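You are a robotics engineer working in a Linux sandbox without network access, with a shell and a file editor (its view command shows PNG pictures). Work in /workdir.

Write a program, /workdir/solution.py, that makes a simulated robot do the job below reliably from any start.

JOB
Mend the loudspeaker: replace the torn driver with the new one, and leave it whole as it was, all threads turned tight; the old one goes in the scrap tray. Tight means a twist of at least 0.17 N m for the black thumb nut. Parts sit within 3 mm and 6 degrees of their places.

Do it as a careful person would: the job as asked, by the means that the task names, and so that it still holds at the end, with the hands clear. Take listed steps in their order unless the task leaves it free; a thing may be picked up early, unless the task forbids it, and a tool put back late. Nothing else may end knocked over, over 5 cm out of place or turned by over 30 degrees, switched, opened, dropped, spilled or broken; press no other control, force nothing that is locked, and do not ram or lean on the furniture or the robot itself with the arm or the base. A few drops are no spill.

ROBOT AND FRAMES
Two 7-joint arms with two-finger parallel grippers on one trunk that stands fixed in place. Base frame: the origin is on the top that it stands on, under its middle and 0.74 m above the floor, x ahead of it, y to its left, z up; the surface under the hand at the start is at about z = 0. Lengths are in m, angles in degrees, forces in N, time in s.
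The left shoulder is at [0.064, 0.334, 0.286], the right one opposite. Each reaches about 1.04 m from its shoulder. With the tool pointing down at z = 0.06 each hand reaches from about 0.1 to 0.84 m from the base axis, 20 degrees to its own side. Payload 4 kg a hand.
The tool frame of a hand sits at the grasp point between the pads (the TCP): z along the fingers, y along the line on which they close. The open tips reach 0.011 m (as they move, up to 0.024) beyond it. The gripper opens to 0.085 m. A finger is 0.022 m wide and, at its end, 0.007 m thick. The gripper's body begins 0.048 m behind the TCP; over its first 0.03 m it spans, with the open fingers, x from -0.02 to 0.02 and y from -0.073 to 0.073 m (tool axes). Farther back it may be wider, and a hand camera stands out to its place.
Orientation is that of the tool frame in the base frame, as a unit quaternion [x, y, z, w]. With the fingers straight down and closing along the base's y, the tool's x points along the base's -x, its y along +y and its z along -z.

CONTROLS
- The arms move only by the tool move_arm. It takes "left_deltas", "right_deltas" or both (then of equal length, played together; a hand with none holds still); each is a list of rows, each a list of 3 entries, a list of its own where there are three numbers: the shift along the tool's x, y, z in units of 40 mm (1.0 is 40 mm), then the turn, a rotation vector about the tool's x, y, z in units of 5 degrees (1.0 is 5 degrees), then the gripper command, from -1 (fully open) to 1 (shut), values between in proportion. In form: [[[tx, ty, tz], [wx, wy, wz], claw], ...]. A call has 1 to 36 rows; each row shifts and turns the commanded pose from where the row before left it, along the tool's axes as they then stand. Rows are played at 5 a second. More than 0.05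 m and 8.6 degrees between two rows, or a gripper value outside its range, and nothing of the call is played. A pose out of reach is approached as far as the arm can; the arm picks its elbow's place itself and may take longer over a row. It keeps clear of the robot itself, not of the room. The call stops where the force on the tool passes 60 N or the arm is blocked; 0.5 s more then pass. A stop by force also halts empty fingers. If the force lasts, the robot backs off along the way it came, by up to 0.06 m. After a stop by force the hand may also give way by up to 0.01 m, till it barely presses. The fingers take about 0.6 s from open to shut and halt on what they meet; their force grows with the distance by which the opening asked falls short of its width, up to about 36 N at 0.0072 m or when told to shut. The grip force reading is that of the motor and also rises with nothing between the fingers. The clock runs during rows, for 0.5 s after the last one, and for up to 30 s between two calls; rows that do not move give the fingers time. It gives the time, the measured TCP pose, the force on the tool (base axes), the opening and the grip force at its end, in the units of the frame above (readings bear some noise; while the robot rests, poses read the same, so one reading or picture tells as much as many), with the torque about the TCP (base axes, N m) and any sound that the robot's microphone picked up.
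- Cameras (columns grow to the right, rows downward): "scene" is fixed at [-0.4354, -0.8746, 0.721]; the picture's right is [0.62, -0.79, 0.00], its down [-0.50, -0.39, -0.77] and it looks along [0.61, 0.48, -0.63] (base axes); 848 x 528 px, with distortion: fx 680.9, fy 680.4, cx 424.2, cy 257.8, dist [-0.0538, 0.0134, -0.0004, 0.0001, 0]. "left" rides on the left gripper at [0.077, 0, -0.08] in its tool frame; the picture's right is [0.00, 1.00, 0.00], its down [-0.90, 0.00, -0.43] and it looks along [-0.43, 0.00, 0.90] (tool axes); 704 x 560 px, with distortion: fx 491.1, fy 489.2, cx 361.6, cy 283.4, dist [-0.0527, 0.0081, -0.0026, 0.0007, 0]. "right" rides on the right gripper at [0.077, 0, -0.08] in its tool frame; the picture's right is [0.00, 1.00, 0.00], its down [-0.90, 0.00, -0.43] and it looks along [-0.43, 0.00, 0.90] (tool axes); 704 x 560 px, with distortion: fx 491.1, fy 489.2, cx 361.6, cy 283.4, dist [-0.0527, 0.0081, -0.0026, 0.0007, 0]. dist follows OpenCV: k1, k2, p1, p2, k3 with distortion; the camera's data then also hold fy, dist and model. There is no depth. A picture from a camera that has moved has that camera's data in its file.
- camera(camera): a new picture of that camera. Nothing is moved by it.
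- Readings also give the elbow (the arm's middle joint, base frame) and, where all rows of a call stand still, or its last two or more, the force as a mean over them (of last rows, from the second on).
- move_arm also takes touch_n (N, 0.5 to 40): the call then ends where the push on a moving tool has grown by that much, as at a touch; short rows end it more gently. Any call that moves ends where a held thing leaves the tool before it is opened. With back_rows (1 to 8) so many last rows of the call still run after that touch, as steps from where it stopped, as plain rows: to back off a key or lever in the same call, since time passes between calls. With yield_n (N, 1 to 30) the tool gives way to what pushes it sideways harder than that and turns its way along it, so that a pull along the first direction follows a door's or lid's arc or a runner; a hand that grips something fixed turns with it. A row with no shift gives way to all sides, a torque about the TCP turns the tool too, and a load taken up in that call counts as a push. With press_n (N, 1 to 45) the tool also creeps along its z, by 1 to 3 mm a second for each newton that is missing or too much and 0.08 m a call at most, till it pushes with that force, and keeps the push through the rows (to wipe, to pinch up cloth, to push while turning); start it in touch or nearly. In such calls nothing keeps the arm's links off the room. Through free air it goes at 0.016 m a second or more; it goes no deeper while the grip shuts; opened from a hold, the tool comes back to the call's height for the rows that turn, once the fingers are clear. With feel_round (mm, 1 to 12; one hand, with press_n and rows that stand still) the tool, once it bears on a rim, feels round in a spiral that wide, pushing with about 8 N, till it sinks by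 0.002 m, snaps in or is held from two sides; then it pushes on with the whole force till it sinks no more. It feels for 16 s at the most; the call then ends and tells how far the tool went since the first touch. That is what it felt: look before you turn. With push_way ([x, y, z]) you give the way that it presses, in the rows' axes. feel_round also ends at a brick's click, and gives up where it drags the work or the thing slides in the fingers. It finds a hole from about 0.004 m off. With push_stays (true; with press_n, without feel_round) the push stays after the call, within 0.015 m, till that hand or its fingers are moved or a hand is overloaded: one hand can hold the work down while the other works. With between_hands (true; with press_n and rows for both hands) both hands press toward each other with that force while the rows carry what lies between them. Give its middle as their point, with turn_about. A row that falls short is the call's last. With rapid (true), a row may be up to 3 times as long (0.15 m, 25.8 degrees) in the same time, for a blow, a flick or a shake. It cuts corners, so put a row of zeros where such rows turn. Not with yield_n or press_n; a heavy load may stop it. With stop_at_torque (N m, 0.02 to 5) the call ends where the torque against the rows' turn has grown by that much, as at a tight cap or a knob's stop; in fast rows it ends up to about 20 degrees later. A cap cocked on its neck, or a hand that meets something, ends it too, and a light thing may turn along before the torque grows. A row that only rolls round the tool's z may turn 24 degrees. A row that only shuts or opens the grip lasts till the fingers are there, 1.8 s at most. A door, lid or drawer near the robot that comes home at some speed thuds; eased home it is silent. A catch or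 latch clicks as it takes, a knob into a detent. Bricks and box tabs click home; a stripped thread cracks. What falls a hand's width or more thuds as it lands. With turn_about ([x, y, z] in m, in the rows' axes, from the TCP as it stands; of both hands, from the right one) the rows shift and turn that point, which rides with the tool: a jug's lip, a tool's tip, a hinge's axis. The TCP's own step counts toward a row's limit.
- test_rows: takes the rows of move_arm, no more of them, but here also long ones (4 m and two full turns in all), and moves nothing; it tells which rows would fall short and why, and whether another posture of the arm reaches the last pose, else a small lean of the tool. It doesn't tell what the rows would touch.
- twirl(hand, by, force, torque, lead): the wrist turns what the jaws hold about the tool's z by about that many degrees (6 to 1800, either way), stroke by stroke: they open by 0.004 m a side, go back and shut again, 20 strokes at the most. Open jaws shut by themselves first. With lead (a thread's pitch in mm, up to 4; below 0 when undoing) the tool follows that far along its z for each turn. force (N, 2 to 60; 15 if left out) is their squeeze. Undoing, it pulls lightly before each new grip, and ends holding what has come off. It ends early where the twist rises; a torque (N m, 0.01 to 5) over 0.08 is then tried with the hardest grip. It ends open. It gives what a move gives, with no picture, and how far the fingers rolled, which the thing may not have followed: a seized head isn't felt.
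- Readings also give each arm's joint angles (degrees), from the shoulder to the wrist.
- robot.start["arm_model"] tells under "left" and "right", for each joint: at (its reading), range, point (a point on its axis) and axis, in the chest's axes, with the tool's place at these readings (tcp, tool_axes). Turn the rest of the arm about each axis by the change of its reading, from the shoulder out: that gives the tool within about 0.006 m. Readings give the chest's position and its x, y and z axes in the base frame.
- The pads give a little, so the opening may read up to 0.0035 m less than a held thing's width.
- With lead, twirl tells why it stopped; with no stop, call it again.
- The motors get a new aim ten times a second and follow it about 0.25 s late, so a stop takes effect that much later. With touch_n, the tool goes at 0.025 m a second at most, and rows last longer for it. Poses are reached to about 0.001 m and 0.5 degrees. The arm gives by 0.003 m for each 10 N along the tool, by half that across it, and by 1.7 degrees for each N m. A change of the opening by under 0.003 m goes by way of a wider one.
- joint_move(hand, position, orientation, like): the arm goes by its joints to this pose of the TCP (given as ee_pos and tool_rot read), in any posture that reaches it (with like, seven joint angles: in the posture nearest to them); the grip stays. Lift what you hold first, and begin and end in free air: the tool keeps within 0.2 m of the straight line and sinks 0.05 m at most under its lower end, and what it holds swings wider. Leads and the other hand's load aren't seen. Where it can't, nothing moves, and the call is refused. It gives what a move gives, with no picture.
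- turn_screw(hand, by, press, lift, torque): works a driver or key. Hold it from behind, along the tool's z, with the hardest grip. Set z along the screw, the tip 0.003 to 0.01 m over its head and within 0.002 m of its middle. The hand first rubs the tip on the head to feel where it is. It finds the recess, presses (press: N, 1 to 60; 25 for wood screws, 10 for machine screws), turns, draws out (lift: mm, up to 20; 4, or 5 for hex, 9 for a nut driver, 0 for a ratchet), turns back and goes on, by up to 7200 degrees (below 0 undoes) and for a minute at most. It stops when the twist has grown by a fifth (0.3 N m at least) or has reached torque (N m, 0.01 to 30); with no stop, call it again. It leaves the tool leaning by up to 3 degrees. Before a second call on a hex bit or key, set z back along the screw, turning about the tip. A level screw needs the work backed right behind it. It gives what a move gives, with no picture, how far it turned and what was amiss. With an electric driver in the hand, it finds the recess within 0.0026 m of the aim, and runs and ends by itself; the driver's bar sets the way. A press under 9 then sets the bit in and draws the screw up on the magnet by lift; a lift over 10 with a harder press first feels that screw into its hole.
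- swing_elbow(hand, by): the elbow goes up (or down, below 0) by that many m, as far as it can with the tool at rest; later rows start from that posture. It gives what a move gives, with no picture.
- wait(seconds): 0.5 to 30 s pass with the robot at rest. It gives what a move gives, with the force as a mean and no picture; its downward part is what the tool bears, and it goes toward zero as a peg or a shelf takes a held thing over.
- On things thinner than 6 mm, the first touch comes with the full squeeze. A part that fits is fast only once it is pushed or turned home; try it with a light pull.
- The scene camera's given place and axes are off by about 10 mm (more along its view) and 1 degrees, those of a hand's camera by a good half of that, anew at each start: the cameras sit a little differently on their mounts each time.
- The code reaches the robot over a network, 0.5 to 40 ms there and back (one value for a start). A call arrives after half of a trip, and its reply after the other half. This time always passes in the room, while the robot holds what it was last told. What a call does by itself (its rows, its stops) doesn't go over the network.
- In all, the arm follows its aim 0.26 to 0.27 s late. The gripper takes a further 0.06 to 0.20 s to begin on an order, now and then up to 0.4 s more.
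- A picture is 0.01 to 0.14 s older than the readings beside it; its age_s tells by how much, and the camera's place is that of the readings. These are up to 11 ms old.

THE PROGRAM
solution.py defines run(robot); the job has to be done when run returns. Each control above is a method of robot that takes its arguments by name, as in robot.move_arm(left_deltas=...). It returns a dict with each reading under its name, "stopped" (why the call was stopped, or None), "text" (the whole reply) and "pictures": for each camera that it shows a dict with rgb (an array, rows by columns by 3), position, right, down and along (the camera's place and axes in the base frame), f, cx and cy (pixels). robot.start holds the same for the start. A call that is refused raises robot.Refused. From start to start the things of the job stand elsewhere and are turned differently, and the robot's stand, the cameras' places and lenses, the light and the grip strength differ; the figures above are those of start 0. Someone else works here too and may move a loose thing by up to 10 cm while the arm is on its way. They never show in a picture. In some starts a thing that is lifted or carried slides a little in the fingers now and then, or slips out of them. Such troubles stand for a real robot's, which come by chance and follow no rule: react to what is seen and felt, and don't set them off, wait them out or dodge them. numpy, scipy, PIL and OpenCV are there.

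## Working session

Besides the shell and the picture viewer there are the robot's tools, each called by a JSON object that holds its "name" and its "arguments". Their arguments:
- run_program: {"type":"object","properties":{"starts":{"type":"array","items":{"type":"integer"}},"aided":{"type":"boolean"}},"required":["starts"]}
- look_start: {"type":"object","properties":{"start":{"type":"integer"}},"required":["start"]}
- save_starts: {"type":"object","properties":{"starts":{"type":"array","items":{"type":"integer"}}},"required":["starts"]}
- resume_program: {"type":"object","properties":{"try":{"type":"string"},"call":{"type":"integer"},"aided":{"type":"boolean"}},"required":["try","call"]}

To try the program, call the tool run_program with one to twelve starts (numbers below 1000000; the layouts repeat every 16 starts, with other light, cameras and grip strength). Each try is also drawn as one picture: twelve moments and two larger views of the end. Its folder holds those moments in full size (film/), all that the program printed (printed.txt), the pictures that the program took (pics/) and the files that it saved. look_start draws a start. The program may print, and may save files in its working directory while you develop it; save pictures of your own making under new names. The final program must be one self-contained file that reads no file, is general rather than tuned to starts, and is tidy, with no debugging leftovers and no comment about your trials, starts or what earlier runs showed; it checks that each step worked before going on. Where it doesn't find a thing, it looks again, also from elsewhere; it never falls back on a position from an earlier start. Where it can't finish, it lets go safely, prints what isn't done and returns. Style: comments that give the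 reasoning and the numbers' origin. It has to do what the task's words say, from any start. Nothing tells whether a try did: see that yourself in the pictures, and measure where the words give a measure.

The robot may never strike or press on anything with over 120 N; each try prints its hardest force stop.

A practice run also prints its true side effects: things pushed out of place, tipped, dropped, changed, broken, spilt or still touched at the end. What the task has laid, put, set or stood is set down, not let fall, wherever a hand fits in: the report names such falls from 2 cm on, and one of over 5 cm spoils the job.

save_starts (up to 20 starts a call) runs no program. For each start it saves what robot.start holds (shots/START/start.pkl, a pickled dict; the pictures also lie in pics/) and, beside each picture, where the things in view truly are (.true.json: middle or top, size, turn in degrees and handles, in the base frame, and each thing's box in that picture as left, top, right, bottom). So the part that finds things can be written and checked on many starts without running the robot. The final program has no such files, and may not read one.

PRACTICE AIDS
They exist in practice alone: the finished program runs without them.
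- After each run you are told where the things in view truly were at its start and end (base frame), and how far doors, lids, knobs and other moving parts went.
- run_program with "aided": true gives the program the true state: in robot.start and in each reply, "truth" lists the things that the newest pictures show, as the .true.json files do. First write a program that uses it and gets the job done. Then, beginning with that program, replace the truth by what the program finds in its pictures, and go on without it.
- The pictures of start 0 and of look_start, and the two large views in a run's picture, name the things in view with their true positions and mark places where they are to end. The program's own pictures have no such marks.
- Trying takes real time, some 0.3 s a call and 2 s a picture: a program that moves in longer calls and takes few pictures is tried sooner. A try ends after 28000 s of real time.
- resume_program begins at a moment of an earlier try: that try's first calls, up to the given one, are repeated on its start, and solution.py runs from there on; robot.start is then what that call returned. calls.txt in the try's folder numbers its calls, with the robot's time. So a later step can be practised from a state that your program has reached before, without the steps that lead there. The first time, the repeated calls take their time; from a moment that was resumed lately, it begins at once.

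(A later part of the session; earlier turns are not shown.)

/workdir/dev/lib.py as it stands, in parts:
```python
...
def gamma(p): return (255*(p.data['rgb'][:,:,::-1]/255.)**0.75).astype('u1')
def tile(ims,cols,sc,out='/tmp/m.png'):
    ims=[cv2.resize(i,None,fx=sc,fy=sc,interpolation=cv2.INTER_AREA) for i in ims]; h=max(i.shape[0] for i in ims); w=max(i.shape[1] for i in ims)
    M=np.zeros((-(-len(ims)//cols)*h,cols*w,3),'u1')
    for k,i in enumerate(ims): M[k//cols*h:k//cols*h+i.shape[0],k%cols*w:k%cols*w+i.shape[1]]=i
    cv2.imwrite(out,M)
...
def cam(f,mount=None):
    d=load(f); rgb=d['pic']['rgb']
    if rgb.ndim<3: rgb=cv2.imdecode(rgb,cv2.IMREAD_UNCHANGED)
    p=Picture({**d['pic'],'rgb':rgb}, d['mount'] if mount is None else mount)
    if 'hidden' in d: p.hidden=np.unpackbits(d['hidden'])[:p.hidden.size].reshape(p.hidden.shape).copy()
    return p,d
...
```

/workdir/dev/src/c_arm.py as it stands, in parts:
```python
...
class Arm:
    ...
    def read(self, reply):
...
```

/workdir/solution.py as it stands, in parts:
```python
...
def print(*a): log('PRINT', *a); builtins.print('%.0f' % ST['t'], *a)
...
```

```bash
cd /workdir; cat dev/src/g_job.py
```

```text
# ---------------------------------------------------------------- the job

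ON_TABLE, IN_TRAY, IN_PLACE = "on the table", "in the scrap tray", "in its place"
YAWS = np.arange(0, 360, 5)
TILTS = (0, 6, -6, 12, -12, 18, -18, 24, -24, 30, -30, 36, -36)
# The wrist's torque is read to about 0.01 N m, and free turning takes up to 0.02 of it.
ASKED, TIGHT = 0.17, 0.25


def hover(poses, foot):
    """The poses from which a part is looked at: 35 mm up, and over the cabinet high enough
    for the part to pass the nuts, whose tops are at 0.125 at the most."""
    return raised(poses, 0.035 if foot[2] < 0.04 else max(0.13 - foot[2], 0.035))


class Job(Scout):

    # ---- planning

    def grips_at(self, arm, hold, feet, yaws):
        """The hand's poses with a part's foot at feet, and what speaks against each."""
        poses = arm.unwound(hold.poses(feet, yaws))
        cost = self.cost(arm, poses, hold.part.kind.width + SPARE, but=hold.part)
        return poses, cost + 0.3 * arm.strain(hover(poses, np.atleast_2d(feet)[0]))

    def goals(self, part, where):
        """Places for a part's foot, and what speaks against each."""
        if where is ON_TABLE:
            return self.bench.spots(part.kind)
        foot = np.r_[self.bench.tray[:2], TRAY_FLOOR] if where is IN_TRAY else self.bench.in_cabinet(part.socket)
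        return foot[None], np.zeros(1)

    def best_placing(self, arm, hold, goals, yaws):
        """The cost, the pose and the foot of the best way to set a part down."""
        if not len(goals[0]):
            return np.inf, None, None
        feet, yaw = np.repeat(goals[0], len(yaws), 0), np.tile(yaws, len(goals[0]))
        poses, cost = self.grips_at(arm, hold, feet, yaw)
        cost += np.repeat(goals[1], len(yaws))
        return cost.min(), poses[cost.argmin()], feet[cost.argmin()]

    def plan_pick(self, part, where, choices):
        """The best arm and grip to take a part somewhere, of choices (arm, tilt). Returns the
        arm, the hold, the pose that takes it, and the pose and the foot that set it down."""
        goals, best, least = self.goals(part, where), None, np.inf
        for arm, tilt in choices:
            hold = Hold.planned(part, tilt)
            takes, cost = self.grips_at(arm, hold, part.foot, YAWS)
            cost += 1.5 * (arm is not self.busy) + 0.3 * arm.effort(takes)
            if cost.min() >= least:
                continue
            if part.kind is GRILLE and where is IN_PLACE:    # it goes back the way round it was
                puts, more = self.grips_at(arm, hold, goals[0][0], YAWS + self.bench.cabinet[2] - part.yaw)
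                cost += more
                put, foot = puts[cost.argmin()], goals[0][0]
            else:
                more, put, foot = self.best_placing(arm, hold, goals, YAWS[::4] if where is ON_TABLE else YAWS)
                cost += more
            if cost.min() < least:
                best, least = (arm, hold, takes[cost.argmin()], put, foot), cost.min()
        if best is None:
            raise NoWay(f"no grip brings {part.name} {where}")
        return best

    def plan_turning(self, nut, choices):
        """The arm, the hold, the yaws and the easiest of them, for strokes that are long and
        easy. In strokes of over 192 degrees the arm swings its elbow far out to help the wrist."""
        seat, best, least = self.bench.in_cabinet(nut.socket), None, np.inf
        for arm, tilt in choices:
            hold = Hold.planned(nut, tilt)
            yaws = bearing(seat[:2] - arm.column) + np.arange(-20, 21) * ROW_TURN
            cost = self.grips_at(arm, hold, seat, yaws)[1] + abs(tilt) / 4 + 0.5 * (arm is not self.busy)
            if not nut.mounted and not arm.hold:
                cost += self.grips_at(arm, hold, nut.foot, YAWS[::2])[1].min()
            for rows in range(6, 25):
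                worst = np.lib.stride_tricks.sliding_window_view(cost, rows + 1).max(1) + 80 / rows
                if worst.min() < least:
                    span = slice(worst.argmin(), worst.argmin() + rows + 1)
                    best, least = (arm, hold, yaws[span], yaws[span][cost[span].argmin()]), worst.min()
        if best is None:
            raise NoWay(f"no hand can turn {nut.name}")
        return best

    def stroke_ends(self, arm, hold, yaws):
        """The least and the greatest of some yaws that the robot says a hand at a nut gets to."""
        foot, ends = hold.part.foot, []
        self.make_room(arm, list(hold.poses(foot, yaws)))
        for side in (yaws[yaws < arm.pose[3] - 1][::-1], yaws[yaws > arm.pose[3] + 1]):
            side = np.r_[arm.pose[3], side]
            for poses in (hold.poses(foot, side), hover(hold.poses(foot, side), foot)):
                crowded = np.flatnonzero(np.isinf(self.crowding(arm, poses, [self.other(arm).pose])))
                for short in (arm.first_short(poses), *crowded[:1]):
                    if short is not None:
                        side = side[:max(short - 1, 1)]
            ends.append(side[-1])
        return ends

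    def turning_choices(self):
        return [(arm, tilt) for tilt in (0, 5, -5, 10, -10) for arm in self.arms]

    def ready(self, arm):
        """An arm's camera is measured before the arm first works. Then the plan is made anew."""
        if not arm.mount.any():
            self.calibrate(arm)
            raise Replan("the arm has been elsewhere meanwhile")

    # ---- taking and setting down

    def close_in(self, arm, hold, yaw):
        """From above a part, look at it and bring the open fingers round it."""
        part, kind = hold.part, hold.part.kind
        arm.grip(kind.width + SPARE)
        picture = self.look(arm)
        if part.mounted and not self.see_cabinet(picture):
            self.find_cabinet()
            raise Replan("the cabinet was moved")
        # A nut on its stud is best placed by the cabinet, whose long edges fit to 0.1 mm. So
        # is any other part that sits in it too crooked to be recognised.
        if not (part.mounted and kind is NUT) and not self.see_part(picture, part) and not part.mounted:
            self.find_part(part, part.foot)
            raise Replan(f"{part.name} was moved")
        pose = arm.unwound(hold.poses(part.foot, yaw))[0]
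        arm.move(raised(pose, arm.pose[2] - pose[2]))
        arm.move(raised(pose, kind.height - kind.grip + 0.006), step=0.02)
        if arm.creep(pose[2]):
            raise Trouble(f"the fingers met something beside {part.name}")

    def shut(self, arm, part):
        arm.grip(0)
        if not arm.grips(part.kind):
            raise Trouble(f"the fingers shut to {arm.width:.3f} on {part.name}")

    def draw_out(self, arm, kind, z):
        """Lift a gripped part to where the hand is at height z; False if it holds fast, and then
        the hand is back where it was. The cabinet tips at a pull of 4 N on a stud, and lifts at
        8 N in its middle, where a driver's 1.5 N come on top."""
        pose, force = arm.pose, 2.5 if kind is NUT else 5.5
        stuck = arm.creep(min(pose[2] + 0.004, z), 0.0006, force) or arm.creep(z, 0.0012, force + 0.5)
        if stuck:
            arm.move(pose, step=0.002)
        return not stuck

    def take_up(self, arm, hold):
        """Lift the gripped part; False if it holds fast."""
        part, kind, pose = hold.part, hold.part.kind, arm.pose
        foot = (part.foot - arm.place) @ arm.axes * (1, 0, 1)    # the fingers centre it
        turn = part.yaw - arm.measured()[3]
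        arm.hold = Hold(part, foot, hold.tilt, turn)
        if part.mounted and not self.draw_out(arm, kind, pose[2] + kind.entry - kind.seat + 0.004):
            arm.hold = None
            return False
        above = hover(pose, part.foot)
        part.foot, part.mounted = None, False
        self.bench.refresh()
        arm.move(above, step=0.01)
        self.see_hold(arm, self.look(arm))
        return True

    def locate(self, part):
        if part.foot is None and not self.holder(part):
            self.find_part(part, part.last)

    def pick(self, part, where, choices):
        def go():
            self.locate(part)
            arm, hold, take, put, foot = self.plan_pick(part, where, choices)
            self.ready(arm)
            above = hover(take, part.foot)
            self.travel(arm, above, [take, *self.route(arm, above, hover(put, foot)), put])
            self.close_in(arm, hold, take[3])
            return arm, hold
        arm, hold = persist(go)
        self.shut(arm, part)
        if not self.take_up(arm, hold):
            raise Trouble(f"{part.name} is stuck")
        return arm

    def aim(self, arm, where, foot, yaw):
        """Look at the held part and at its goal; returns the foot and the yaw for it now."""
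        bench, hold, picture = self.bench, arm.hold, self.look(arm)
        self.see_hold(arm, picture)
        if where is ON_TABLE:
            patch = np.concatenate([circle(share * hold.part.kind.radius, 0, foot[:2]) for share in (0.4, 0.8, 1.2)])
            odd = picture.red | picture.wood | picture.yellow | (picture.darkness(151) > 0.45)
            if picture.sample(odd, patch).mean() > 0.1:
                bench.shunned.append(foot)
                raise Replan("something is on that spot")
            return foot, yaw
        if not (self.see_tray if where is IN_TRAY else self.see_cabinet)(picture):
            (self.find_tray if where is IN_TRAY else self.find_cabinet)()
            raise Replan("the goal was moved")
        if hold.part.kind is GRILLE:
            yaw = bench.cabinet[2] - hold.turn
        return self.goals(hold.part, where)[0][0], yaw

    def seat(self, arm, foot, yaw):
        """Lower the held part into its place in the cabinet; returns where its foot is."""
        hold, kind = arm.hold, arm.hold.part.kind
        depth = kind.entry - kind.seat
        for count in range(6):
            arm.move(raised(arm.unwound(hold.poses(foot, yaw))[0], depth + 0.005), step=0.015)
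            foot, yaw = self.aim(arm, IN_PLACE, foot, yaw)
            pose = arm.unwound(hold.poses(foot, yaw))[0]
            arm.move(raised(pose, depth + 0.003))
            # A part that catches stays too high by half of depth or more, or by 7 mm.
            enough = pose[2] + min(depth / 3, 0.003)
            if not arm.creep(pose[2] - 0.006):
                raise Trouble(f"nothing bears {hold.part.name} in its place")
            # The arm lands within 1 mm, which is often too much for a nut but seldom for the rest.
            if arm.place[2] > enough and (kind is NUT or count > 1):
                arm.feel_round()
            if arm.place[2] < enough or not self.draw_out(arm, kind, pose[2] + depth + 0.004):
                return foot
        raise Trouble(f"{hold.part.name} will not go in")

    def lower(self, arm, where, yaws=YAWS):
        """Carry the held part to its goal and lower it till it rests there; returns its foot."""
        hold, kind = arm.hold, arm.hold.part.kind

        def go():
            tried = YAWS[::4] if where is ON_TABLE else yaws
            if kind is GRILLE and where is IN_PLACE:
                tried = [self.bench.cabinet[2] - hold.turn]
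            cost, pose, foot = self.best_placing(arm, hold, self.goals(hold.part, where), tried)
            if np.isinf(cost):
                raise NoWay(f"{hold.part.name} cannot be set down {where} in this grip")
            self.travel(arm, hover(pose, foot), [pose])
            foot, yaw = self.aim(arm, where, foot, pose[3])
            if where is IN_PLACE:
                return self.seat(arm, foot, yaw)
            pose = arm.unwound(hold.poses(foot, yaw))[0]
            arm.move(raised(pose, 0.008), step=0.015)
            if arm.creep(pose[2] - 0.006) and arm.place[2] < pose[2] + 0.003:
                return foot
            self.bench.shunned.append(foot)
            arm.move(hover(pose, foot), step=0.01)
            raise Replan("the part does not rest where it should")
        return persist(go)

    def let_go(self, arm, foot, mounted):
        part, turn = arm.hold.part, arm.hold.turn
        part.foot, part.yaw, part.mounted = foot, arm.measured()[3] + turn, mounted
        arm.hold = None
        self.bench.refresh()

    def put(self, arm, where):
        """Set the held part down, let go, and see that it is there."""
        part = arm.hold.part
        foot = self.lower(arm, where)
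        self.let_go(arm, foot, where is IN_PLACE)
        arm.grip(part.kind.width + SPARE)
        arm.move(hover(arm.pose, foot), step=0.01)
        picture = self.look(arm)
        if part.mounted and self.see_cabinet(picture):
            foot = part.foot
        if not self.see_part(picture, part) or length(part.foot - foot) > (0.002 if part.mounted else 0.01):
            raise Trouble(f"{part.name} is not seen {where}")

    def holder(self, part):
        return next((arm for arm in self.arms if arm.hold and arm.hold.part is part), None)

    def bring(self, part, where):
        """Take a part somewhere, by way of the table if no one grip will do for both ends."""
        choices = [(arm, tilt) for tilt in TILTS for arm in self.arms]
        for _ in range(3):
            try:
                return self.put(self.holder(part) or self.pick(part, where, choices), where)
            except NoWay:
                if part.foot is not None:
                    self.bench.shunned.append(part.foot)
                self.put(self.holder(part) or self.pick(part, ON_TABLE, choices), ON_TABLE)
        raise NoWay(f"no grip brings {part.name} {where}")

    # ---- the nuts

    def sweep(self, arm, hold, yaw):
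        """The poses that take the hand round a nut to some yaw."""
        count = int(abs(yaw - arm.pose[3]) / (ROW_TURN + 0.1)) + 1
        return hold.poses(hold.part.foot, np.linspace(arm.pose[3], yaw, count + 1)[1:])

    def stroke(self, arm, hold, yaw, **options):
        """Turn a gripped nut till the hand has some yaw; True if a torque ended the stroke."""
        nut, before = hold.part, arm.measured()[3]
        poses = self.sweep(arm, hold, yaw)
        poses[:, 2] = arm.pose[2] + PITCH * (poses[:, 3] - arm.pose[3]) / 360
        stopped = arm.play([arm.pose, *poses], **options)
        nut.undone += arm.measured()[3] - before
        nut.foot[:2] += 0.3 * (arm.place - arm.pose[:3])[:2]    # the cabinet creeps a little
        return stopped

    def regrip(self, arm, hold, yaw):
        """Let go of a nut, turn the hand to some yaw, and grip the nut again."""
        arm.grip(NUT.width + 0.008)
        arm.move(*self.sweep(arm, hold, yaw))
        self.shut(arm, hold.part)

    def grip_nut(self, nut):
        """Grip a nut on its stud; returns the arm, the hold and the yaws at a stroke's ends."""
        def go():
            arm, hold, yaws, easiest = self.plan_turning(nut, self.turning_choices())
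            self.ready(arm)
            pose = hold.poses(nut.foot, easiest)[0]
            self.travel(arm, hover(pose, nut.foot), [pose])
            low, high = self.stroke_ends(arm, hold, yaws)
            if high - low < 40:
                arm.refuse([pose], "the hand cannot turn there")
            self.close_in(arm, hold, easiest)
            return arm, hold, low, high
        arm, *rest = persist(go)
        self.shut(arm, nut)
        return arm, *rest

    def spin_off(self, arm, hold, low, high):
        """Seen from above, a nut comes off as the yaw grows. Past its thread it only spins."""
        nut = hold.part
        while nut.undone < (NUT_TURNS + 4) * 360:
            self.stroke(arm, hold, high)
            if nut.undone > NUT_TURNS * 360 + 120 and self.take_up(arm, hold):
                return
            self.regrip(arm, hold, low)
        nut.undone = NUT_TURNS * 360
        raise Trouble(f"{nut.name} does not come off")

    def unscrew(self, nut):
        if nut.mounted:
            self.spin_off(*self.grip_nut(nut))
        if self.holder(nut):
            self.put(self.holder(nut), ON_TABLE)

    def spin_on(self, arm, hold, low, high):
        """Turn a gripped nut till it is tight; False if it never gets so, or does far too soon.

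        Long strokes take it to 60 degrees before its seat. There its torque grows by 0.006 N m
        a degree, so from then on the steps are as short as the torque that is missing asks.
        Weak fingers may slip before TIGHT; a steady 0.02 over what is asked does as well."""
        nut, twists = hold.part, [0.0]
        while twists[-1] < TIGHT and min(twists[-8:]) < ASKED + 0.02:
            if nut.undone < -2 * 360:
                return False
            if arm.pose[3] - low < 4:
                self.regrip(arm, hold, high)
            by = np.clip((TIGHT - twists[-1]) / 0.01, 4, 24)
            if nut.undone - 60 > by and twists[-1] < 0.1:
                stopped = self.stroke(arm, hold, max(arm.pose[3] - nut.undone + 60, low), stop_at_torque=TIGHT)
            else:
                stopped = self.stroke(arm, hold, max(arm.pose[3] - by, low))
            twists.append(ASKED if stopped else arm.twist())
        return nut.undone < 360

    def set_on(self, nut):
        """Put a nut on its stud and keep hold of it; returns the same as grip_nut."""
        self.locate(nut)
        arm = self.holder(nut)
        if not arm:
            arm, hold, *_ = self.plan_turning(nut, self.turning_choices())
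            self.pick(nut, IN_PLACE, [(arm, hold.tilt)])
        try:
            _, hold, yaws, _ = self.plan_turning(nut, [(arm, arm.hold.tilt)])
            foot = self.lower(arm, IN_PLACE, yaws[len(yaws) // 3:])
        except NoWay:
            self.put(arm, ON_TABLE)
            raise
        held = arm.hold
        self.let_go(arm, foot, True)
        nut.undone = NUT_TURNS * 360
        low, high = self.stroke_ends(arm, hold, yaws)
        # The first stroke is made before the fingers let go, so that the thread has the nut.
        self.stroke(arm, held, low, stop_at_torque=TIGHT)
        if high - low < 40:
            raise Trouble(f"the hand cannot turn {nut.name} in this grip")
        self.regrip(arm, hold, high)
        return arm, hold, low, high

    def screw_on(self, nut):
        arm, hold, low, high = self.grip_nut(nut) if nut.mounted else self.set_on(nut)
        if not self.spin_on(arm, hold, low, high):
            turned, nut.undone = NUT_TURNS * 360 - nut.undone, max(nut.undone, 0)
            self.regrip(arm, hold, low)
            self.spin_off(arm, hold, low, high)
            raise Trouble(f"{nut.name} was not tight on its seat after {turned:.0f} degrees")
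        arm.grip(NUT.width + SPARE)
        self.rise(arm, arm.pose[2] + 0.035)

    # ---- all in order

    def recover(self, height=0.2):
        """Open the fingers that carry nothing, so that they lift nothing, and draw back."""
        for arm in self.arms:
            if arm.hold and (arm.hold.part.mounted or not arm.grips(arm.hold.part.kind)):
                arm.hold.part.last, arm.hold = arm.place, None
            if not arm.hold and arm.opening == 0:
                arm.grip(min(arm.width + SPARE, FULL_OPENING))
            self.rise(arm, height)

    def steps(self):
        bench = self.bench
        return [("find the things", self.survey),
                *((f"take off {nut.name}", partial(self.unscrew, nut)) for nut in bench.nuts),
                *((f"put {part.name} {where}", partial(self.bring, part, where)) for part, where in (
                    (bench.grille, ON_TABLE), (bench.ring, ON_TABLE), (bench.torn, IN_TRAY),
                    (bench.new, IN_PLACE), (bench.ring, IN_PLACE), (bench.grille, IN_PLACE))),
                *((f"screw on {nut.name}", partial(self.screw_on, nut)) for nut in bench.nuts)]

    def mend(self):
        steps = self.steps()
        for number, (name, step) in enumerate(steps):
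            if not self.attempt(name, step):
                print("Not done:", "; ".join(name for name, _ in steps[number:]))
                break
        else:
            print("The loudspeaker is mended.")
        self.attempt("take the hands away", self.stand_back)

    def attempt(self, name, step):
        for count in range(4):
            for arm in self.arms:
                arm.refused.clear()
            try:
                if count:
                    self.recover()
                step()
                return True
            except (Trouble, self.robot.Refused) as trouble:
                print(f"Trying to {name}: {trouble}")
        return False

    def stand_back(self):
        self.recover()
        for arm in self.arms:
            if arm.hold:
                self.put(arm, ON_TABLE)
        self.recover(0.26)


def run(robot):
    Job(robot).mend()
```

```bash
cd /workdir; cat dev/src/z_dev.py; cat dev/lib.py; cat dev/lg.sh dev/build.sh; ls runs | tail -30; df -h . | tail -1
```

```text
# ================================================================ dev wrapper
import pickle, time, traceback, os, json, glob, builtins
np.set_printoptions(precision=3, suppress=True, linewidth=200)
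LOG = open('log.txt', 'w')
ST = dict(t=0, calls=0, pics=0, truth=[], cpu=time.process_time())
def log(*a): builtins.print('%6.1f' % ST['t'], *a, file=LOG, flush=True)
def print(*a): log('PRINT', *a); builtins.print('%.0f' % ST['t'], *a)
def P(p): return '(%.1f %.1f %.1f y%.1f t%.1f)' % (*(p[:3] * 1000), *p[3:])
def mm(v): return None if v is None else np.round(np.array(v) * 1000, 1)
class Spy:
    def __init__(s, robot): s.r = robot; s.start = robot.start; s.Refused = robot.Refused
    def __getattr__(s, name):
        def call(**k):
            ST['calls'] += 1
            try: rep = getattr(s.r, name)(**k)
            except s.Refused as e: log('REFUSED', name, e); raise
            ST['t'] = rep.get('time_s', ST['t'])
            if name == 'camera':
                ST['pics'] += 1; ST['truth'] = rep.get('truth', [])
            snd = [v for kk, v in rep.items() if ('sound' in kk or 'heard' in kk) and v]
            if snd: log('SOUND', snd)
            if name == 'test_rows' and 'every row' not in rep['text']: log('   test:', rep['text'][-400:].replace('\n', ' | '))
            if name == 'swing_elbow': log('   swing', k['hand'], np.round(rep[k['hand'] + '_joint angles']))
            if name == 'move_arm':
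                side = 'left' if 'left_deltas' in k else 'right'; ST['stop'] = rep['stopped']
                if rep['stopped'] and 'asked' not in rep['stopped'] and 'feel_round' not in k: log('   STOP', rep['stopped'], rep[side + '_ee_pos'], rep[side + '_ft_force'], rep[side + '_gripper_width'])
                ex = [l for l in rep['text'].split('\n') if not l.startswith(('left_', 'right_', 'chest', 'time_s', 'stopped')) and 'joints allow' not in l and l.strip()]
                if ex: log('   text', ex)
                if length(np.array(rep[side + '_ft_force'])) > 9: log('   FORCE', rep[side + '_ft_force'], rep[side + '_ee_pos'])
            return rep
        return call
NAMES = {'nut': 'black thumb nut', 'grille': 'round grille', 'ring': 'red spacer ring', 'torn': 'torn driver', 'new': 'new driver'}
def true_of(name, near):
    key = next((v for k, v in NAMES.items() if k in name), name)
    c = [t for t in ST['truth'] if key in t['name'] and 'centre' in t]
    if not c or near is None: return None
    t = min(c, key=lambda t: length(np.array(t['centre'][:2]) - near[:2]))
    ft = np.r_[t['centre'][:2], t['foot_top_z'][0]]
    if 'grille' in key: ft[:2] -= spin(t['yaw'])[:2, :2] @ [0, 0.0092]
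    if 'cabinet' in key: ft[:2] += spin(t['yaw'])[:2, :2] @ [0, 0.0067]
    return ft, t['yaw'], t['tilt']
def err(name, foot, yaw=None):
    t = true_of(name, foot)
    return '' if t is None else ' | err %s yaw %s tilt %s' % (mm(foot - t[0]), t[1] if yaw is None else '%.1f' % wrap(yaw - t[1]), t[2])
def spy(cls, name, text):
    old = getattr(cls, name)
    def new(s, *a, **k):
        r = old(s, *a, **k)
        try:
            t = text(s, r, *a, **k)
            if t is not None: log(' ', name, t)
        except Exception: log('LOGFAIL', name, traceback.format_exc())
        return r
    setattr(cls, name, new)
def keep(s, pic, arm):
    pickle.dump(dict(pic={**pic.data, 'rgb': cv2.imencode('.png', pic.data['rgb'])[1]}, hidden=np.packbits(pic.hidden), mount=arm.mount, p=arm.place, R=arm.axes, w=arm.width, tone=arm.tone, truth=ST['truth'],
                     hold=arm.hold and (arm.hold.foot, arm.hold.tilt, arm.hold.turn)), open('cam_%06.1f.pkl' % ST['t'], 'wb'))
_fit = fit
def fit(*a, **k):
    r = _fit(*a, **k); ST['shares'] = np.round(r[1], 2); return r
_init = Replan.__init__
Replan.__init__ = lambda s, *a: (log('   replan:', *a), _init(s, *a))[1]
NoWay.__init__ = lambda s, *a: (log('   noway:', *a), _init(s, *a))[1]
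spy(Scout, 'look', keep)
spy(Scout, 'hints', lambda s, r, thing: [mm(x) for x in r])
spy(Pilot, 'drive', lambda s, r, arm, way, onward=(): f"{arm.side} {P(way[-1])} top {max(w[2] for w in way):.2f} q {np.round(arm.joints[:3])} elb {length(arm.elbow - arm.links(arm.pose[None])[0, 1]):.2f}")
spy(Scout, 'see_cabinet', lambda s, r, p: f"{r} {ST['shares']} {mm(s.bench.cabinet[:2])} {s.bench.cabinet[2]:.2f}" + err('cabinet', np.r_[s.bench.cabinet[:2], 0], s.bench.cabinet[2]))
spy(Scout, 'find_cabinet', lambda s, r: f"{ST['shares']} {s.bench.cabinet} tone {s.busy.tone:.3f}" + err('cabinet', np.r_[s.bench.cabinet[:2], 0], s.bench.cabinet[2]))
spy(Scout, 'see_tray', lambda s, r, p: f"{r} {ST['shares']} {s.bench.tray}" + err('scrap tray', np.r_[s.bench.tray[:2], 0], s.bench.tray[2]))
spy(Scout, 'spot_tray', lambda s, r, p, t: f"{ST['shares']} {s.bench.tray}" + err('scrap tray', np.r_[s.bench.tray[:2], 0], s.bench.tray[2]) if r else None)
spy(Scout, 'see_part', lambda s, r, p, part: f"{part.name} {r} {ST['shares']} {mm(part.foot)}" + err(part.name, part.foot, part.yaw if part.kind is GRILLE else None))
spy(Scout, 'find_part', lambda s, r, part, near: f"{part.name} {ST['shares']} {mm(part.foot)}" + err(part.name, part.foot))
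spy(Scout, 'likely', lambda s, r, p, t, part, *a: f"{part.name} {[mm(x) for x in r]}" if r else None)
spy(Scout, 'see_hold', lambda s, r, arm, p: f"{arm.hold.part.name} {ST['shares']} foot-plan {mm(arm.hold.foot - Hold.planned(arm.hold.part, arm.pose[4]).foot)} dtilt {arm.hold.tilt - arm.pose[4]:.1f} w {arm.width}" + err(arm.hold.part.name, arm.place + arm.axes @ arm.hold.foot))
spy(Scout, 'calibrate', lambda s, r, arm: f"{arm.side} {mm(arm.mount[:3])} {np.degrees(arm.mount[3:])} n {ST.get('n')} rms {ST.get('rms'):.2f}")
_ls = least_squares
def least_squares(*a, **k):
    r = _ls(*a, **k); ST['rms'] = r.fun.std(); ST['n'] = len(r.fun) // 2; return r
spy(Arm, 'creep', lambda s, r, z, *a: f"{r} to {z*1000:.1f} at {P(s.measured())} f {s.force}")
spy(Job, 'plan_pick', lambda s, r, part, where, ch: f"{part.name} {where} {r[0].side} {P(r[2])} {P(r[3])}")
spy(Job, 'plan_turning', lambda s, r, nut, ch: f"{nut.name} {r[0].side} tilt {r[1].tilt:.1f} {r[2][0]:.0f}..{r[2][-1]:.0f} at {r[3]:.0f}")
spy(Job, 'stroke_ends', lambda s, r, *a: np.round(r))
spy(Arm, 'feel_round', lambda s, r: f"{P(s.measured())} {ST.get('stop')}")
spy(Arm, 'untwist', lambda s, r: np.round(s.joints))
spy(Arm, 'twist', lambda s, r: f"{r:.3f}" if r > 0.07 else None)
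spy(Job, 'spin_on', lambda s, r, arm, hold, *a: f"{r} {hold.part.undone:.0f}")
spy(Job, 'stroke', lambda s, r, arm, hold, *a, **k: f"{r} {hold.part.undone:.0f} off {mm(arm.place - arm.pose[:3])} f {arm.force} q3 {arm.joints[2]:.0f} w {arm.width}" if r or DEV.get('strokes') else None)
def save(job, k):
    b = job.bench
    pickle.dump(dict(k=k, calls=ST['calls'], bench={n: getattr(b, n) for n in ('cabinet', 'tray', 'shunned', 'open_spots')}, empty=np.packbits(b.empty),
                     parts=[(p.mounted, p.foot, p.yaw, p.undone) for p in b.parts], arms=[(a.mount, a.tone, a.opening) for a in job.arms], busy=job.busy and job.busy.side,
                     where=[a.place for a in job.arms]), open('state_%02d.pkl' % k, 'wb'))
def restore(job, d):
    b = job.bench; b.__dict__.update(d['bench']); b.empty = np.unpackbits(d['empty'])[:b.empty.size].reshape(b.empty.shape) > 0
    for p, v in zip(b.parts, d['parts']): p.mounted, p.foot, p.yaw, p.undone = v
    for a, v in zip(job.arms, d['arms']): a.mount, a.tone, a.opening = v
    job.busy = next((a for a in job.arms if a.side == d['busy']), None); b.refresh()
def run(robot):
    job = Job(Spy(robot)); steps = job.steps(); first = 0; ST['t'] = robot.start['time_s']
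    if DEV.get('state'):
        ds = [pickle.load(open(f, 'rb')) for f in glob.glob(DEV['state'])]
        d = min(ds, key=lambda d: sum(length(a.place - w) for a, w in zip(job.arms, d['where']))); restore(job, d); first = d['k']
    def wrapped(k, name, step):
        def go():
            log('STEP', k, name, 'calls', ST['calls'], 'cpu %.0f' % (time.process_time() - ST['cpu'])); save(job, k)
            step()
        return name, go
    chosen = [wrapped(k, *s) for k, s in enumerate(steps) if k >= first and k in DEV.get('steps', range(99))]
    job.steps = lambda: chosen + ([('probe', lambda: probe(job))] if DEV.get('probe') else [])
    try: job.mend()
    except Exception: log(traceback.format_exc()); builtins.print(traceback.format_exc()[-600:])
    save(job, 99); log('END calls', ST['calls'], 'pics', ST['pics'], 'cpu %.0f' % (time.process_time() - ST['cpu']))
import glob,pickle,json,os,time
exec(''.join(open(f).read() for f in sorted(glob.glob('/workdir/dev/src/[a-y]_*.py'))))
np.set_printoptions(precision=2, suppress=True, linewidth=200)
def load(f): return pickle.load(open(sorted(glob.glob(f))[0],'rb'))
def gamma(p): return (255*(p.data['rgb'][:,:,::-1]/255.)**0.75).astype('u1')
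def tile(ims,cols,sc,out='/tmp/m.png'):
    ims=[cv2.resize(i,None,fx=sc,fy=sc,interpolation=cv2.INTER_AREA) for i in ims]; h=max(i.shape[0] for i in ims); w=max(i.shape[1] for i in ims)
    M=np.zeros((-(-len(ims)//cols)*h,cols*w,3),'u1')
    for k,i in enumerate(ims): M[k//cols*h:k//cols*h+i.shape[0],k%cols*w:k%cols*w+i.shape[1]]=i
    cv2.imwrite(out,M)
def draw(im,p,outlines,axes,foot,col=(0,255,0)):
    for o in outlines:
        for u in p.pixel(rim_points(p,o,axes,foot)[0]@axes.T+foot): cv2.circle(im,tuple(np.clip(np.rint(u),-9,9999).astype(int).tolist()),1,col,-1)
    return im
def truths(i):
    d={}
    for j in [k for k in map(int,os.listdir('/workdir/shots')) if k%16==i%16]:
      for f in ('scene','left','right'):
        for x in json.load(open(f'/workdir/shots/{j}/pics/000_{f}.true.json'))['things']:
            if 'centre' in x: d[x['name']]=x
    return d
def cam(f,mount=None):
    d=load(f); rgb=d['pic']['rgb']
    if rgb.ndim<3: rgb=cv2.imdecode(rgb,cv2.IMREAD_UNCHANGED)
    p=Picture({**d['pic'],'rgb':rgb}, d['mount'] if mount is None else mount)
    if 'hidden' in d: p.hidden=np.unpackbits(d['hidden'])[:p.hidden.size].reshape(p.hidden.shape).copy()
    return p,d
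def label(im,t): cv2.putText(im,t,(6,24),0,0.8,(0,255,255),2); return im
#!/bin/sh
# lg.sh RUN_START t0 t1 [exclude]
awk -v a=$2 -v b=$3 '$1+0>=a && $1+0<=b' /workdir/runs/$(echo $1 | sed 's/_/_start/')/log.txt | grep -v -e "${4:-XXXX}" | sed 's/  */ /g' | cut -c1-${W:-150}
#!/bin/sh
# build.sh 'DEV=dict(...)' [extra file]
cd /workdir; cat dev/src/[a-z]_*.py $2 > solution.py; echo "$1" >> solution.py; python3 -m py_compile solution.py
010_start14
011_start14
011_start30
013_start1
013_start11
013_start14
013_start4
014_start0
014_start1
014_start11
014_start14
014_start3
014_start5
014_start7
014_start8
015_start0
015_start3
015_start5
016_start0
016_start14
017_start112
017_start114
017_start117
017_start118
017_start121
017_start123
017_start124
017_start131
017_start138
017_start143
/dev/vda        252G  4.0G   78G   5% /
```

```bash
cd /workdir; for s in 112 124 138 143; do echo == $s; grep -e twist -e spin_on -e PRINT runs/017_start$s/log.txt | grep -v untwist | sed 's/  */ /g' | cut -c1-100 | awk '{printf "%s; ", $0} END {print ""}' | sed 's/ twist//g' | cut -c1-1500; done
```

```text
== 112
1157.3 0.092; 1163.5 0.093; 1169.6 0.175; 1175.6 0.285; 1175.6 spin_on True -48; 1368.4 0.072; 1374.9 0.177; 1389.1 0.297; 1389.1 spin_on True -50; 1586.9 0.082; 1592.8 0.133; 1607.2 0.117; 1613.3 0.173; 1619.2 0.210; 1625.2 0.198; 1631.1 0.155; 1638.6 0.178; 1644.5 0.118; 1650.6 0.177; 1656.6 0.245; 1662.5 0.152; 1668.7 0.080; 1675.0 0.278; 1675.0 spin_on True -139; 1677.4 PRINT The loudspeaker is mended.; 
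== 124
1257.6 0.150; 1263.8 0.208; 1269.8 0.233; 1275.7 0.257; 1275.7 spin_on True -42; 1486.7 0.075; 1493.1 0.167; 1499.3 0.185; 1505.3 0.148; 1517.8 0.187; 1530.4 0.235; 1536.4 0.183; 1542.3 0.138; 1548.5 0.152; 1554.7 0.222; 1560.7 0.200; 1566.7 0.102; 1572.8 0.178; 1578.8 0.318; 1578.8 spin_on True -153; 1816.8 0.123; 1822.9 0.152; 1829.1 0.212; 1835.2 0.180; 1841.1 0.152; 1853.7 0.090; 1859.8 0.198; 1865.8 0.223; 1872.5 0.200; 1878.5 0.125; 1884.7 0.093; 1890.9 0.210; 1896.8 0.177; 1909.2 0.155; 1930.8 0.220; 1936.8 0.180; 1942.7 0.107; 1948.9 0.253; 1948.9 spin_on True -275; 1951.3 PRINT The loudspeaker is mended.; 
== 138
 864.9 PRINT Trying to take off nut 3: nut 3 is not seen on the table; 1080.4 PRINT Trying to put the spacer ring in its place: the spacer ring is not seen in its place; 1343.8 0.080; 1350.0 0.098; 1370.4 0.138; 1376.6 0.205; 1382.5 0.215; 1388.5 0.153; 1401.0 0.107; 1407.2 0.220; 1413.2 0.245; 1419.1 0.202; 1425.1 0.165; 1437.6 0.203; 1443.5 0.170; 1455.8 0.137; 1462.0 0.177; 1482.2 0.148; 1488.3 0.148; 1494.4 0.233; 1500.4 0.202; 1506.3 0.148; 1518.8 0.095; 1525.0 0.198; 1530.9 0.177; 1536.9 0.198; 1542.8 0.087; 1549.2 0.242; 1555.1 0.232; 1561.1 0.198; 1567.0 0.148; 1573.2 0.165; 1579.3 0.227; 1585.3 0.235; 1591.2 0.153; 1611.9 0.210; 1617.9 0.322; 1617.9 spin_on True -409; 1660.3 PRINT Trying to screw on nut 2: it left the fingers; 1854.6 0.120; 1860.8 0.202; 1866.7 0.232; 1872.7 0.260; 1872.7 spin_on True -44; 1941.6 PRINT Trying to screw on nut 3: the left arm fell short; 2131.7 0.092; 2137.8 0.210; 2143.8 0.242; 2149.8 0.240; 2155.7 0.227; 2161.7 0.147; 2174.1 0.215; 2180.1 0.128; 2199.0 0.135; 2212.5 0.177; 2218.5 0.223; 2224.5 0.230; 2230.5 0.180; 2242.8 0.148; 2261.8 0.247; 2267.7 0.188; 2273.7 0.157; 2292.3 0.253; 2292.3 spin_on True -378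; 2295.3 PRINT The loudspeaker is mended.; 
== 143
 825.9 PRINT Trying to take off nut 3: nut 3 is not seen on the table; 1285.2 0.073; 1291.5 0.137; 1305.7 0.167; 1312.0 0.247; 1318.1 0.227; 1324.2 0.192; 1330.3 0.173; 1336.4 0.130; 1342.7 0.190; 1348.8 0.230; 1354.9 0.185; 1361.0 0.150; 1367.3 0.118; 1373.8 0.227; 1379.9 0.168; 1386.2 0.073; 1392.7 0.212; 1398.8 0.185; 1404.9 0.115; 1411.2 0.217; 1417.3 0.190; 1423.4 0.167; 1436.3 0.233; 1442.3 0.182; 1448.5 0.115; 1462.8 0.175; 1475.4 0.085; 1481.9 0.260; 1481.9 spin_on True -267; 1683.6 0.157; 1689.7 0.200; 1710.4 0.185; 1716.5 0.157; 1729.4 0.138; 1735.7 0.090; 1742.0 0.107; 1748.3 0.085; 1754.8 0.120; 1767.7 0.127; 1774.0 0.165; 1780.3 0.242; 1786.4 0.212; 1792.5 0.187; 1798.6 0.205; 1813.0 0.170; 1819.3 0.092; 1825.6 0.243; 1831.7 0.227; 1837.8 0.187; 1843.9 0.160; 1850.2 0.145; 1856.5 0.220; 1862.7 0.168; 1869.0 0.105; 1871.4 PRINT Trying to screw on nut 2: it left the fingers; 1899.8 0.140; 1912.6 0.140; 1925.2 0.225; 1946.0 0.077; 1952.5 0.207; 1958.5 0.223; 1964.6 0.203; 1970.7 0.103; 1977.0 0.153; 1983.3 0.123; 1985.3 0.080; 1991.8 0.305; 1991.8 spin_on True -496; 2196.9 0.088; 2203.3 0.117; 2210.4 0.158; 2216.7 0.125; 2223.0 0.107; 2229.3 0.185; 2235.4 0.160; 2241.5 0.105; 2263.8 0.157; 2276.6 0.147; 2282.9 0.088; 2290.0 0.157; 2296.3 0.098; 2302.6 0.195; 2308.7 0.178; 2314.8 0.130; 2323.2 0.078; 2329.7 0.273; 2329.7 spin_on True -276; 2333.1 PRINT The loudspeaker is mended.; 
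```

```bash
cd /workdir; grep -n -e PRINT -e STEP runs/017_start117/log.txt | sed 's/  */ /g' | cut -c1-130; echo; grep -n -e PRINT -e STEP runs/017_start123/log.txt | sed 's/  */ /g' | cut -c1-130
```

```text
1: 0.0 STEP 0 find the things calls 0 cpu 0
38: 103.5 STEP 1 take off nut 1 calls 56 cpu 6
64: 381.9 STEP 2 take off nut 2 calls 161 cpu 12
77: 578.1 STEP 3 take off nut 3 calls 233 cpu 13
90: 780.4 STEP 4 put the grille on the table calls 305 cpu 15
103: 816.9 STEP 5 put the spacer ring on the table calls 325 cpu 17
116: 858.7 STEP 6 put the torn driver in the scrap tray calls 346 cpu 19
131: 906.1 STEP 7 put the new driver in its place calls 368 cpu 21
136: 920.3 PRINT Trying to put the new driver in its place: the fingers met something beside the new driver
137: 923.0 STEP 7 put the new driver in its place calls 375 cpu 22
142: 932.3 PRINT Trying to put the new driver in its place: the fingers met something beside the new driver
143: 935.0 STEP 7 put the new driver in its place calls 382 cpu 22
148: 944.4 PRINT Trying to put the new driver in its place: the fingers met something beside the new driver
149: 947.1 STEP 7 put the new driver in its place calls 389 cpu 23
154: 956.7 PRINT Trying to put the new driver in its place: the fingers met something beside the new driver
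155: 956.7 PRINT Not done: put the new driver in its place; put the spacer ring in its place; put the grille in its place; screw o

1: 0.0 STEP 0 find the things calls 0 cpu 0
45: 128.9 STEP 1 take off nut 1 calls 66 cpu 8
184: 433.4 PRINT Trying to take off nut 1: no arm gets there
185: 435.8 STEP 1 take off nut 1 calls 224 cpu 30
314: 694.7 PRINT Trying to take off nut 1: no arm gets there
315: 696.4 STEP 1 take off nut 1 calls 359 cpu 51
447: 947.0 PRINT Trying to take off nut 1: no arm gets there
448: 948.6 STEP 1 take off nut 1 calls 495 cpu 71
499:1427.5 PRINT Trying to take off nut 1: nut 1 is not in the fingers as it should be
500:1427.5 PRINT Not done: take off nut 1; take off nut 2; take off nut 3; put the grille on the table; put the spacer ring on the
```

```bash
cd /workdir; ls runs/017_start143 | grep -v -e cam_ -e state_; for s in 112 124 138 143; do echo == $s; cat runs/017_start$s/printed.txt | cut -c1-200 | tail -5; done; W=130 sh dev/lg.sh 017_143 1270 1490 twist | head -50
```

```text
calls.txt
film
film.png
log.txt
pics
printed.txt
solution.py
== 112
1677 The loudspeaker is mended.
== 124
1951 The loudspeaker is mended.
== 138
865 Trying to take off nut 3: nut 3 is not seen on the table
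1080 Trying to put the spacer ring in its place: the spacer ring is not seen in its place
1660 Trying to screw on nut 2: it left the fingers
1942 Trying to screw on nut 3: the left arm fell short
2295 The loudspeaker is mended.
== 143
826 Trying to take off nut 3: nut 3 is not seen on the table
1871 Trying to screw on nut 2: it left the fingers
2333 The loudspeaker is mended.
1481.9 spin_on True -267
1485.0 STEP 11 screw on nut 2 calls 719 cpu 27
1485.0 plan_turning nut 2 left tilt 0.0 -169..23 at -65
1485.0 plan_pick nut 2 in its place left (221.1 -81.4 40.2 y-100.0 t0.0) (226.0 -210.6 135.2 y-70.0 t0.0)
```

```bash
cd /workdir; for s in 112 124 138 143; do echo == $s; grep -e see_cabinet -e spin_on runs/017_start$s/log.txt | awk '$1>1000' | sed 's/  */ /g; s/see_cabinet //; s/| err.*//' | cut -c1-70 | awk '{printf "%s; ", $0} END {print ""}' | cut -c1-1300; done; awk '$1+0>=1280 && $1+0<=1360' runs/017_start143/calls.txt | head -5; grep -n "1312" runs/017_start143/calls.txt | head -3 | cut -c1-400
```

```text
== 112
1175.6 spin_on True -48; 1196.9 True [0.93] [ 27.3 -553.2] 270.68 ; 1198.5 True [0.91] [ 27.4 -553.3] 270.72 ; 1389.1 spin_on True -50; 1415.5 True [0.86] [ 28.6 -550.6] 269.55 ; 1417.2 True [0.91] [ 28.7 -550.4] 269.53 ; 1675.0 spin_on True -139; 
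== 124
1005.2 True [0.94] [ 244.8 -245.5] 319.09 ; 1006.9 True [0.99] [ 245. -245.5] 319.12 ; 1013.9 True [1.] [ 244.7 -245.5] 319.09 ; 1037.0 True [0.97] [ 244.8 -245.5] 319.13 ; 1038.7 True [0.92] [ 245.1 -245.3] 319.11 ; 1048.5 True [0.91] [ 244.6 -245.4] 319.24 ; 1078.2 True [1.] [ 245.2 -244.8] 319.36 ; 1079.9 True [0.9] [ 245.6 -244.8] 319.34 ; 1275.7 spin_on True -42; 1306.4 True [0.95] [ 245.3 -245. ] 318.80 ; 1308.0 True [0.93] [ 245.4 -244.9] 318.81 ; 1578.8 spin_on True -153; 1608.5 True [1.] [ 245.1 -244.3] 317.31 ; 1610.5 True [0.99] [ 245.2 -244.3] 317.28 ; 1948.9 spin_on True -275; 
== 138
1011.6 True [1.] [ 226.8 -226.2] 257.33 ; 1013.4 True [1.] [ 227. -226.3] 257.25 ; 1024.8 True [1.] [ 226.8 -226.1] 257.28 ; 1044.1 True [1.] [ 227. -226.2] 257.25 ; 1045.7 True [0.98] [ 227. -226.1] 257.19 ; 1053.6 True [1.] [ 227. -226.2] 257.25 ; 1061.2 True [0.83] [ 227. -226.] 257.23 ; 1080.4 True [1.] [ 226.7 -226.3] 257.29 ; 1085.4 True [0.98] [ 226.8 -226.1] 257.17 ; 1100.7 True [0.99] [ 226.8 -225.9] 257.31 ; 1102.3 True [0.98] [ 226.8 -226.1] 257.18 ; 1109.6 True [0.89] [ 226.9 -226.2] 257.11 ; 1116.4 True [0.99] [ 226.7 -226. ] 257.25 ; 1149.2 True [1.] [ 226.8 -226.1] 257.29 ; 1150.9 True [0.99] [ 226.9 -226.2] 257.28 ; 1159.6 True [1.] [ 226.9 -226.2] 257.27 ; 1181.9 True [1.] [ 226.8 -226. ] 257.23 ; 1183.6 True [1.] [ 226.8 -226. ] 257.22 ; 1617.9 spin_on True -409; 1686.8 True [0.94] [ 226.2 -226.1] 256.30 ; 1688.9 True [0.92] [ 226.6 -226.3] 256.29 ; 1872.7 spin_on True -44; 1905.9 True [1.] [ 226.8 -225.6] 256.19 ; 1907.6 True [1.] [ 226.6 -225.7] 256.19 ; 1952.7 True [0.94] [ 228.2 -225.3] 255.46 ; 2292.3 spin_on True -378; 
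== 143
1026.0 True [1.] [ 242.3 -251.3] 262.02 ; 1027.8 True [1.] [ 242.3 -251.5] 261.98 ; 1035.9 True [0.99] [ 242.4 -251.4] 262.01 ; 1044.3 True [0.99] [ 242.3 -251.4] 262.01 ; 1051.2 True [0.99] [ 242.5 -251.4] 261.96 ; 1077.4 True [1.] [ 242.2 -251.4] 262.01 ; 1079.1 True [0.99] [ 242.3 -251.3] 261.99 ; 1088.1 True [0.99] [ 242.5 -251.3] 262.00 ; 1110.3 True [1.] [ 242.7 -251.3] 261.98 ; 1112.0 True [1.] [ 242.4 -251.4] 261.96 ; 1481.9 spin_on True -267; 1512.3 True [0.98] [ 244.5 -250.7] 260.55 ; 1514.1 True [0.94] [ 244.5 -250.8] 260.55 ; 1878.8 True [0.95] [ 256.6 -264.7] 249.01 ; 1991.8 spin_on True -496; 2019.1 True [0.93] [ 257. -264.7] 248.86 ; 2020.9 True [0.92] [ 256.8 -264.8] 248.85 ; 2329.7 spin_on True -276; 
1280 2336.4 s move_arm
558:558 1312.0 s wait
```

```bash
cd /workdir; W=170 sh dev/lg.sh 017_117 906 933; W=170 sh dev/lg.sh 017_123 128 175 | head -40
```

```text
 906.1 see_part the torn driver True [0.99 1. ] [223.2 416.4 4. ] | err [-0.8 -0.6 0. ] yaw 82.0 tilt 0
 906.1 STEP 7 put the new driver in its place calls 368 cpu 21
 906.1 plan_pick the new driver in its place right (15.1 112.1 49.3 y90.0 t-6.0) (155.2 155.6 108.3 y45.0 t-6.0)
 915.0 drive right (15.1 112.1 84.3 y90.0 t-6.0) top 0.33 q [ 87. 39. -12.] elb 0.04
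 915.0 see_part the new driver True [0.98 0.97] [ 15.2 109.1 0. ] | err [-0.8 -0.9 0. ] yaw -139.0 tilt 0
 920.3 creep True to 49.3 at (15.6 112.0 56.8 y90.0 t-6.0) f [ 0.1 -0.3 1.5]
 920.3 PRINT Trying to put the new driver in its place: the fingers met something beside the new driver
 923.0 STEP 7 put the new driver in its place calls 375 cpu 22
 923.0 plan_pick the new driver in its place right (15.2 111.2 49.3 y90.0 t-6.0) (155.2 155.6 108.3 y45.0 t-6.0)
 926.9 drive right (15.2 111.2 84.3 y90.0 t-6.0) top 0.20 q [ 87. 38. -13.] elb 0.04
 926.9 see_part the new driver True [0.99 0.98] [ 15.2 109.1 0. ] | err [-0.8 -0.9 0. ] yaw -139.0 tilt 0
 932.3 creep True to 49.3 at (14.7 111.0 56.1 y90.0 t-6.1) f [-0.4 0.1 -0.6]
 932.3 PRINT Trying to put the new driver in its place: the fingers met something beside the new driver
 128.9 drive right (170.5 28.5 202.5 y105.0 t12.0) top 0.44 q [ 39. 13. -32.] elb 0.04
 128.9 likely the new driver [array([166.9, 41.4])]
 128.9 find_part the new driver [1. 1.] [167. 40.8 0. ] | err [-1. -0.2 0. ] yaw 89.0 tilt 0
 128.9 STEP 1 take off nut 1 calls 66 cpu 8
 128.9 plan_turning nut 1 left tilt -5.0 -9..63 at 39
 141.5 drive right (-70.0 -687.1 330.0 y-110.0 t0.0) top 0.33 q [-66. 13. 56.] elb 0.07
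 151.0 drive left (119.5 -206.2 159.5 y75.0 t0.0) top 0.33 q [102. 41. 32.] elb 0.08
 158.3 drive left (111.7 -121.9 233.8 y-15.0 t0.0) top 0.23 q [91. 24. 12.] elb 0.02
 161.8 drive left (42.8 -185.6 151.5 y-30.0 t15.0) top 0.23 q [108. 33. 12.] elb 0.03
 172.4 swing left [ 63. 28. -1. 116. -54. 30. 102.]
 172.4 drive left (145.5 -150.9 140.6 y-120.0 t30.0) top 0.20 q [63. 28. -1.] elb 0.01
```

```bash
cd /workdir; cat > /tmp/a.py <<'E'
exec(open('/workdir/dev/lib.py').read())
p,d=cam('/workdir/runs/017_start117/cam_0915*')
ims=[gamma(p)]
import glob
fs=sorted(glob.glob('/workdir/runs/017_start117/film/*')); print(fs[-4:])
ims.append(cv2.imread(fs[-1]))
tile(ims,2,1.0)
print([ (t['name'],t.get('centre'),t.get('size')) for t in d['truth']])
E
python3 /tmp/a.py; grep -n -e " 91[5-9]\.. s" -e " 92[0-3]\.. s" runs/017_start117/calls.txt | cut -c1-200
```

```text
['/workdir/runs/017_start117/film/08_512s.png', '/workdir/runs/017_start117/film/09_711s.png', '/workdir/runs/017_start117/film/10_838s.png', '/workdir/runs/017_start117/film/11_961s.png']
[('loudspeaker cabinet', [0.161, 0.154, 0.051], [0.13, 0.144, 0.102]), ('new driver', [0.016, 0.11, 0.019], [0.05, 0.05, 0.037]), ('round grille', [0.091, -0.157, 0.012], [0.097, 0.092, 0.024]), ('black thumb nut', [0.222, -0.018, 0.015], [0.025, 0.025, 0.03]), ('black thumb nut', [0.179, 0.02, 0.015], [0.025, 0.025, 0.03]), ('black thumb nut', [0.221, -0.079, 0.015], [0.025, 0.025, 0.03]), ('scrap tray', None, [0.13, 0.1]), ('loudspeaker leaflet', [-0.172, 0.105, 0.133], [0.42, 0.193, 0.265]), ('scrap tray', [0.223, 0.416, 0.013], [0.14, 0.11, 0.025])]
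370:370 915.0 s move_arm
371:371 915.0 s camera
372:372 916.5 s move_arm
373:373 918.0 s move_arm
374:374 920.3 s move_arm
375:375 923.0 s move_arm
376:376 923.5 s test_rows
```

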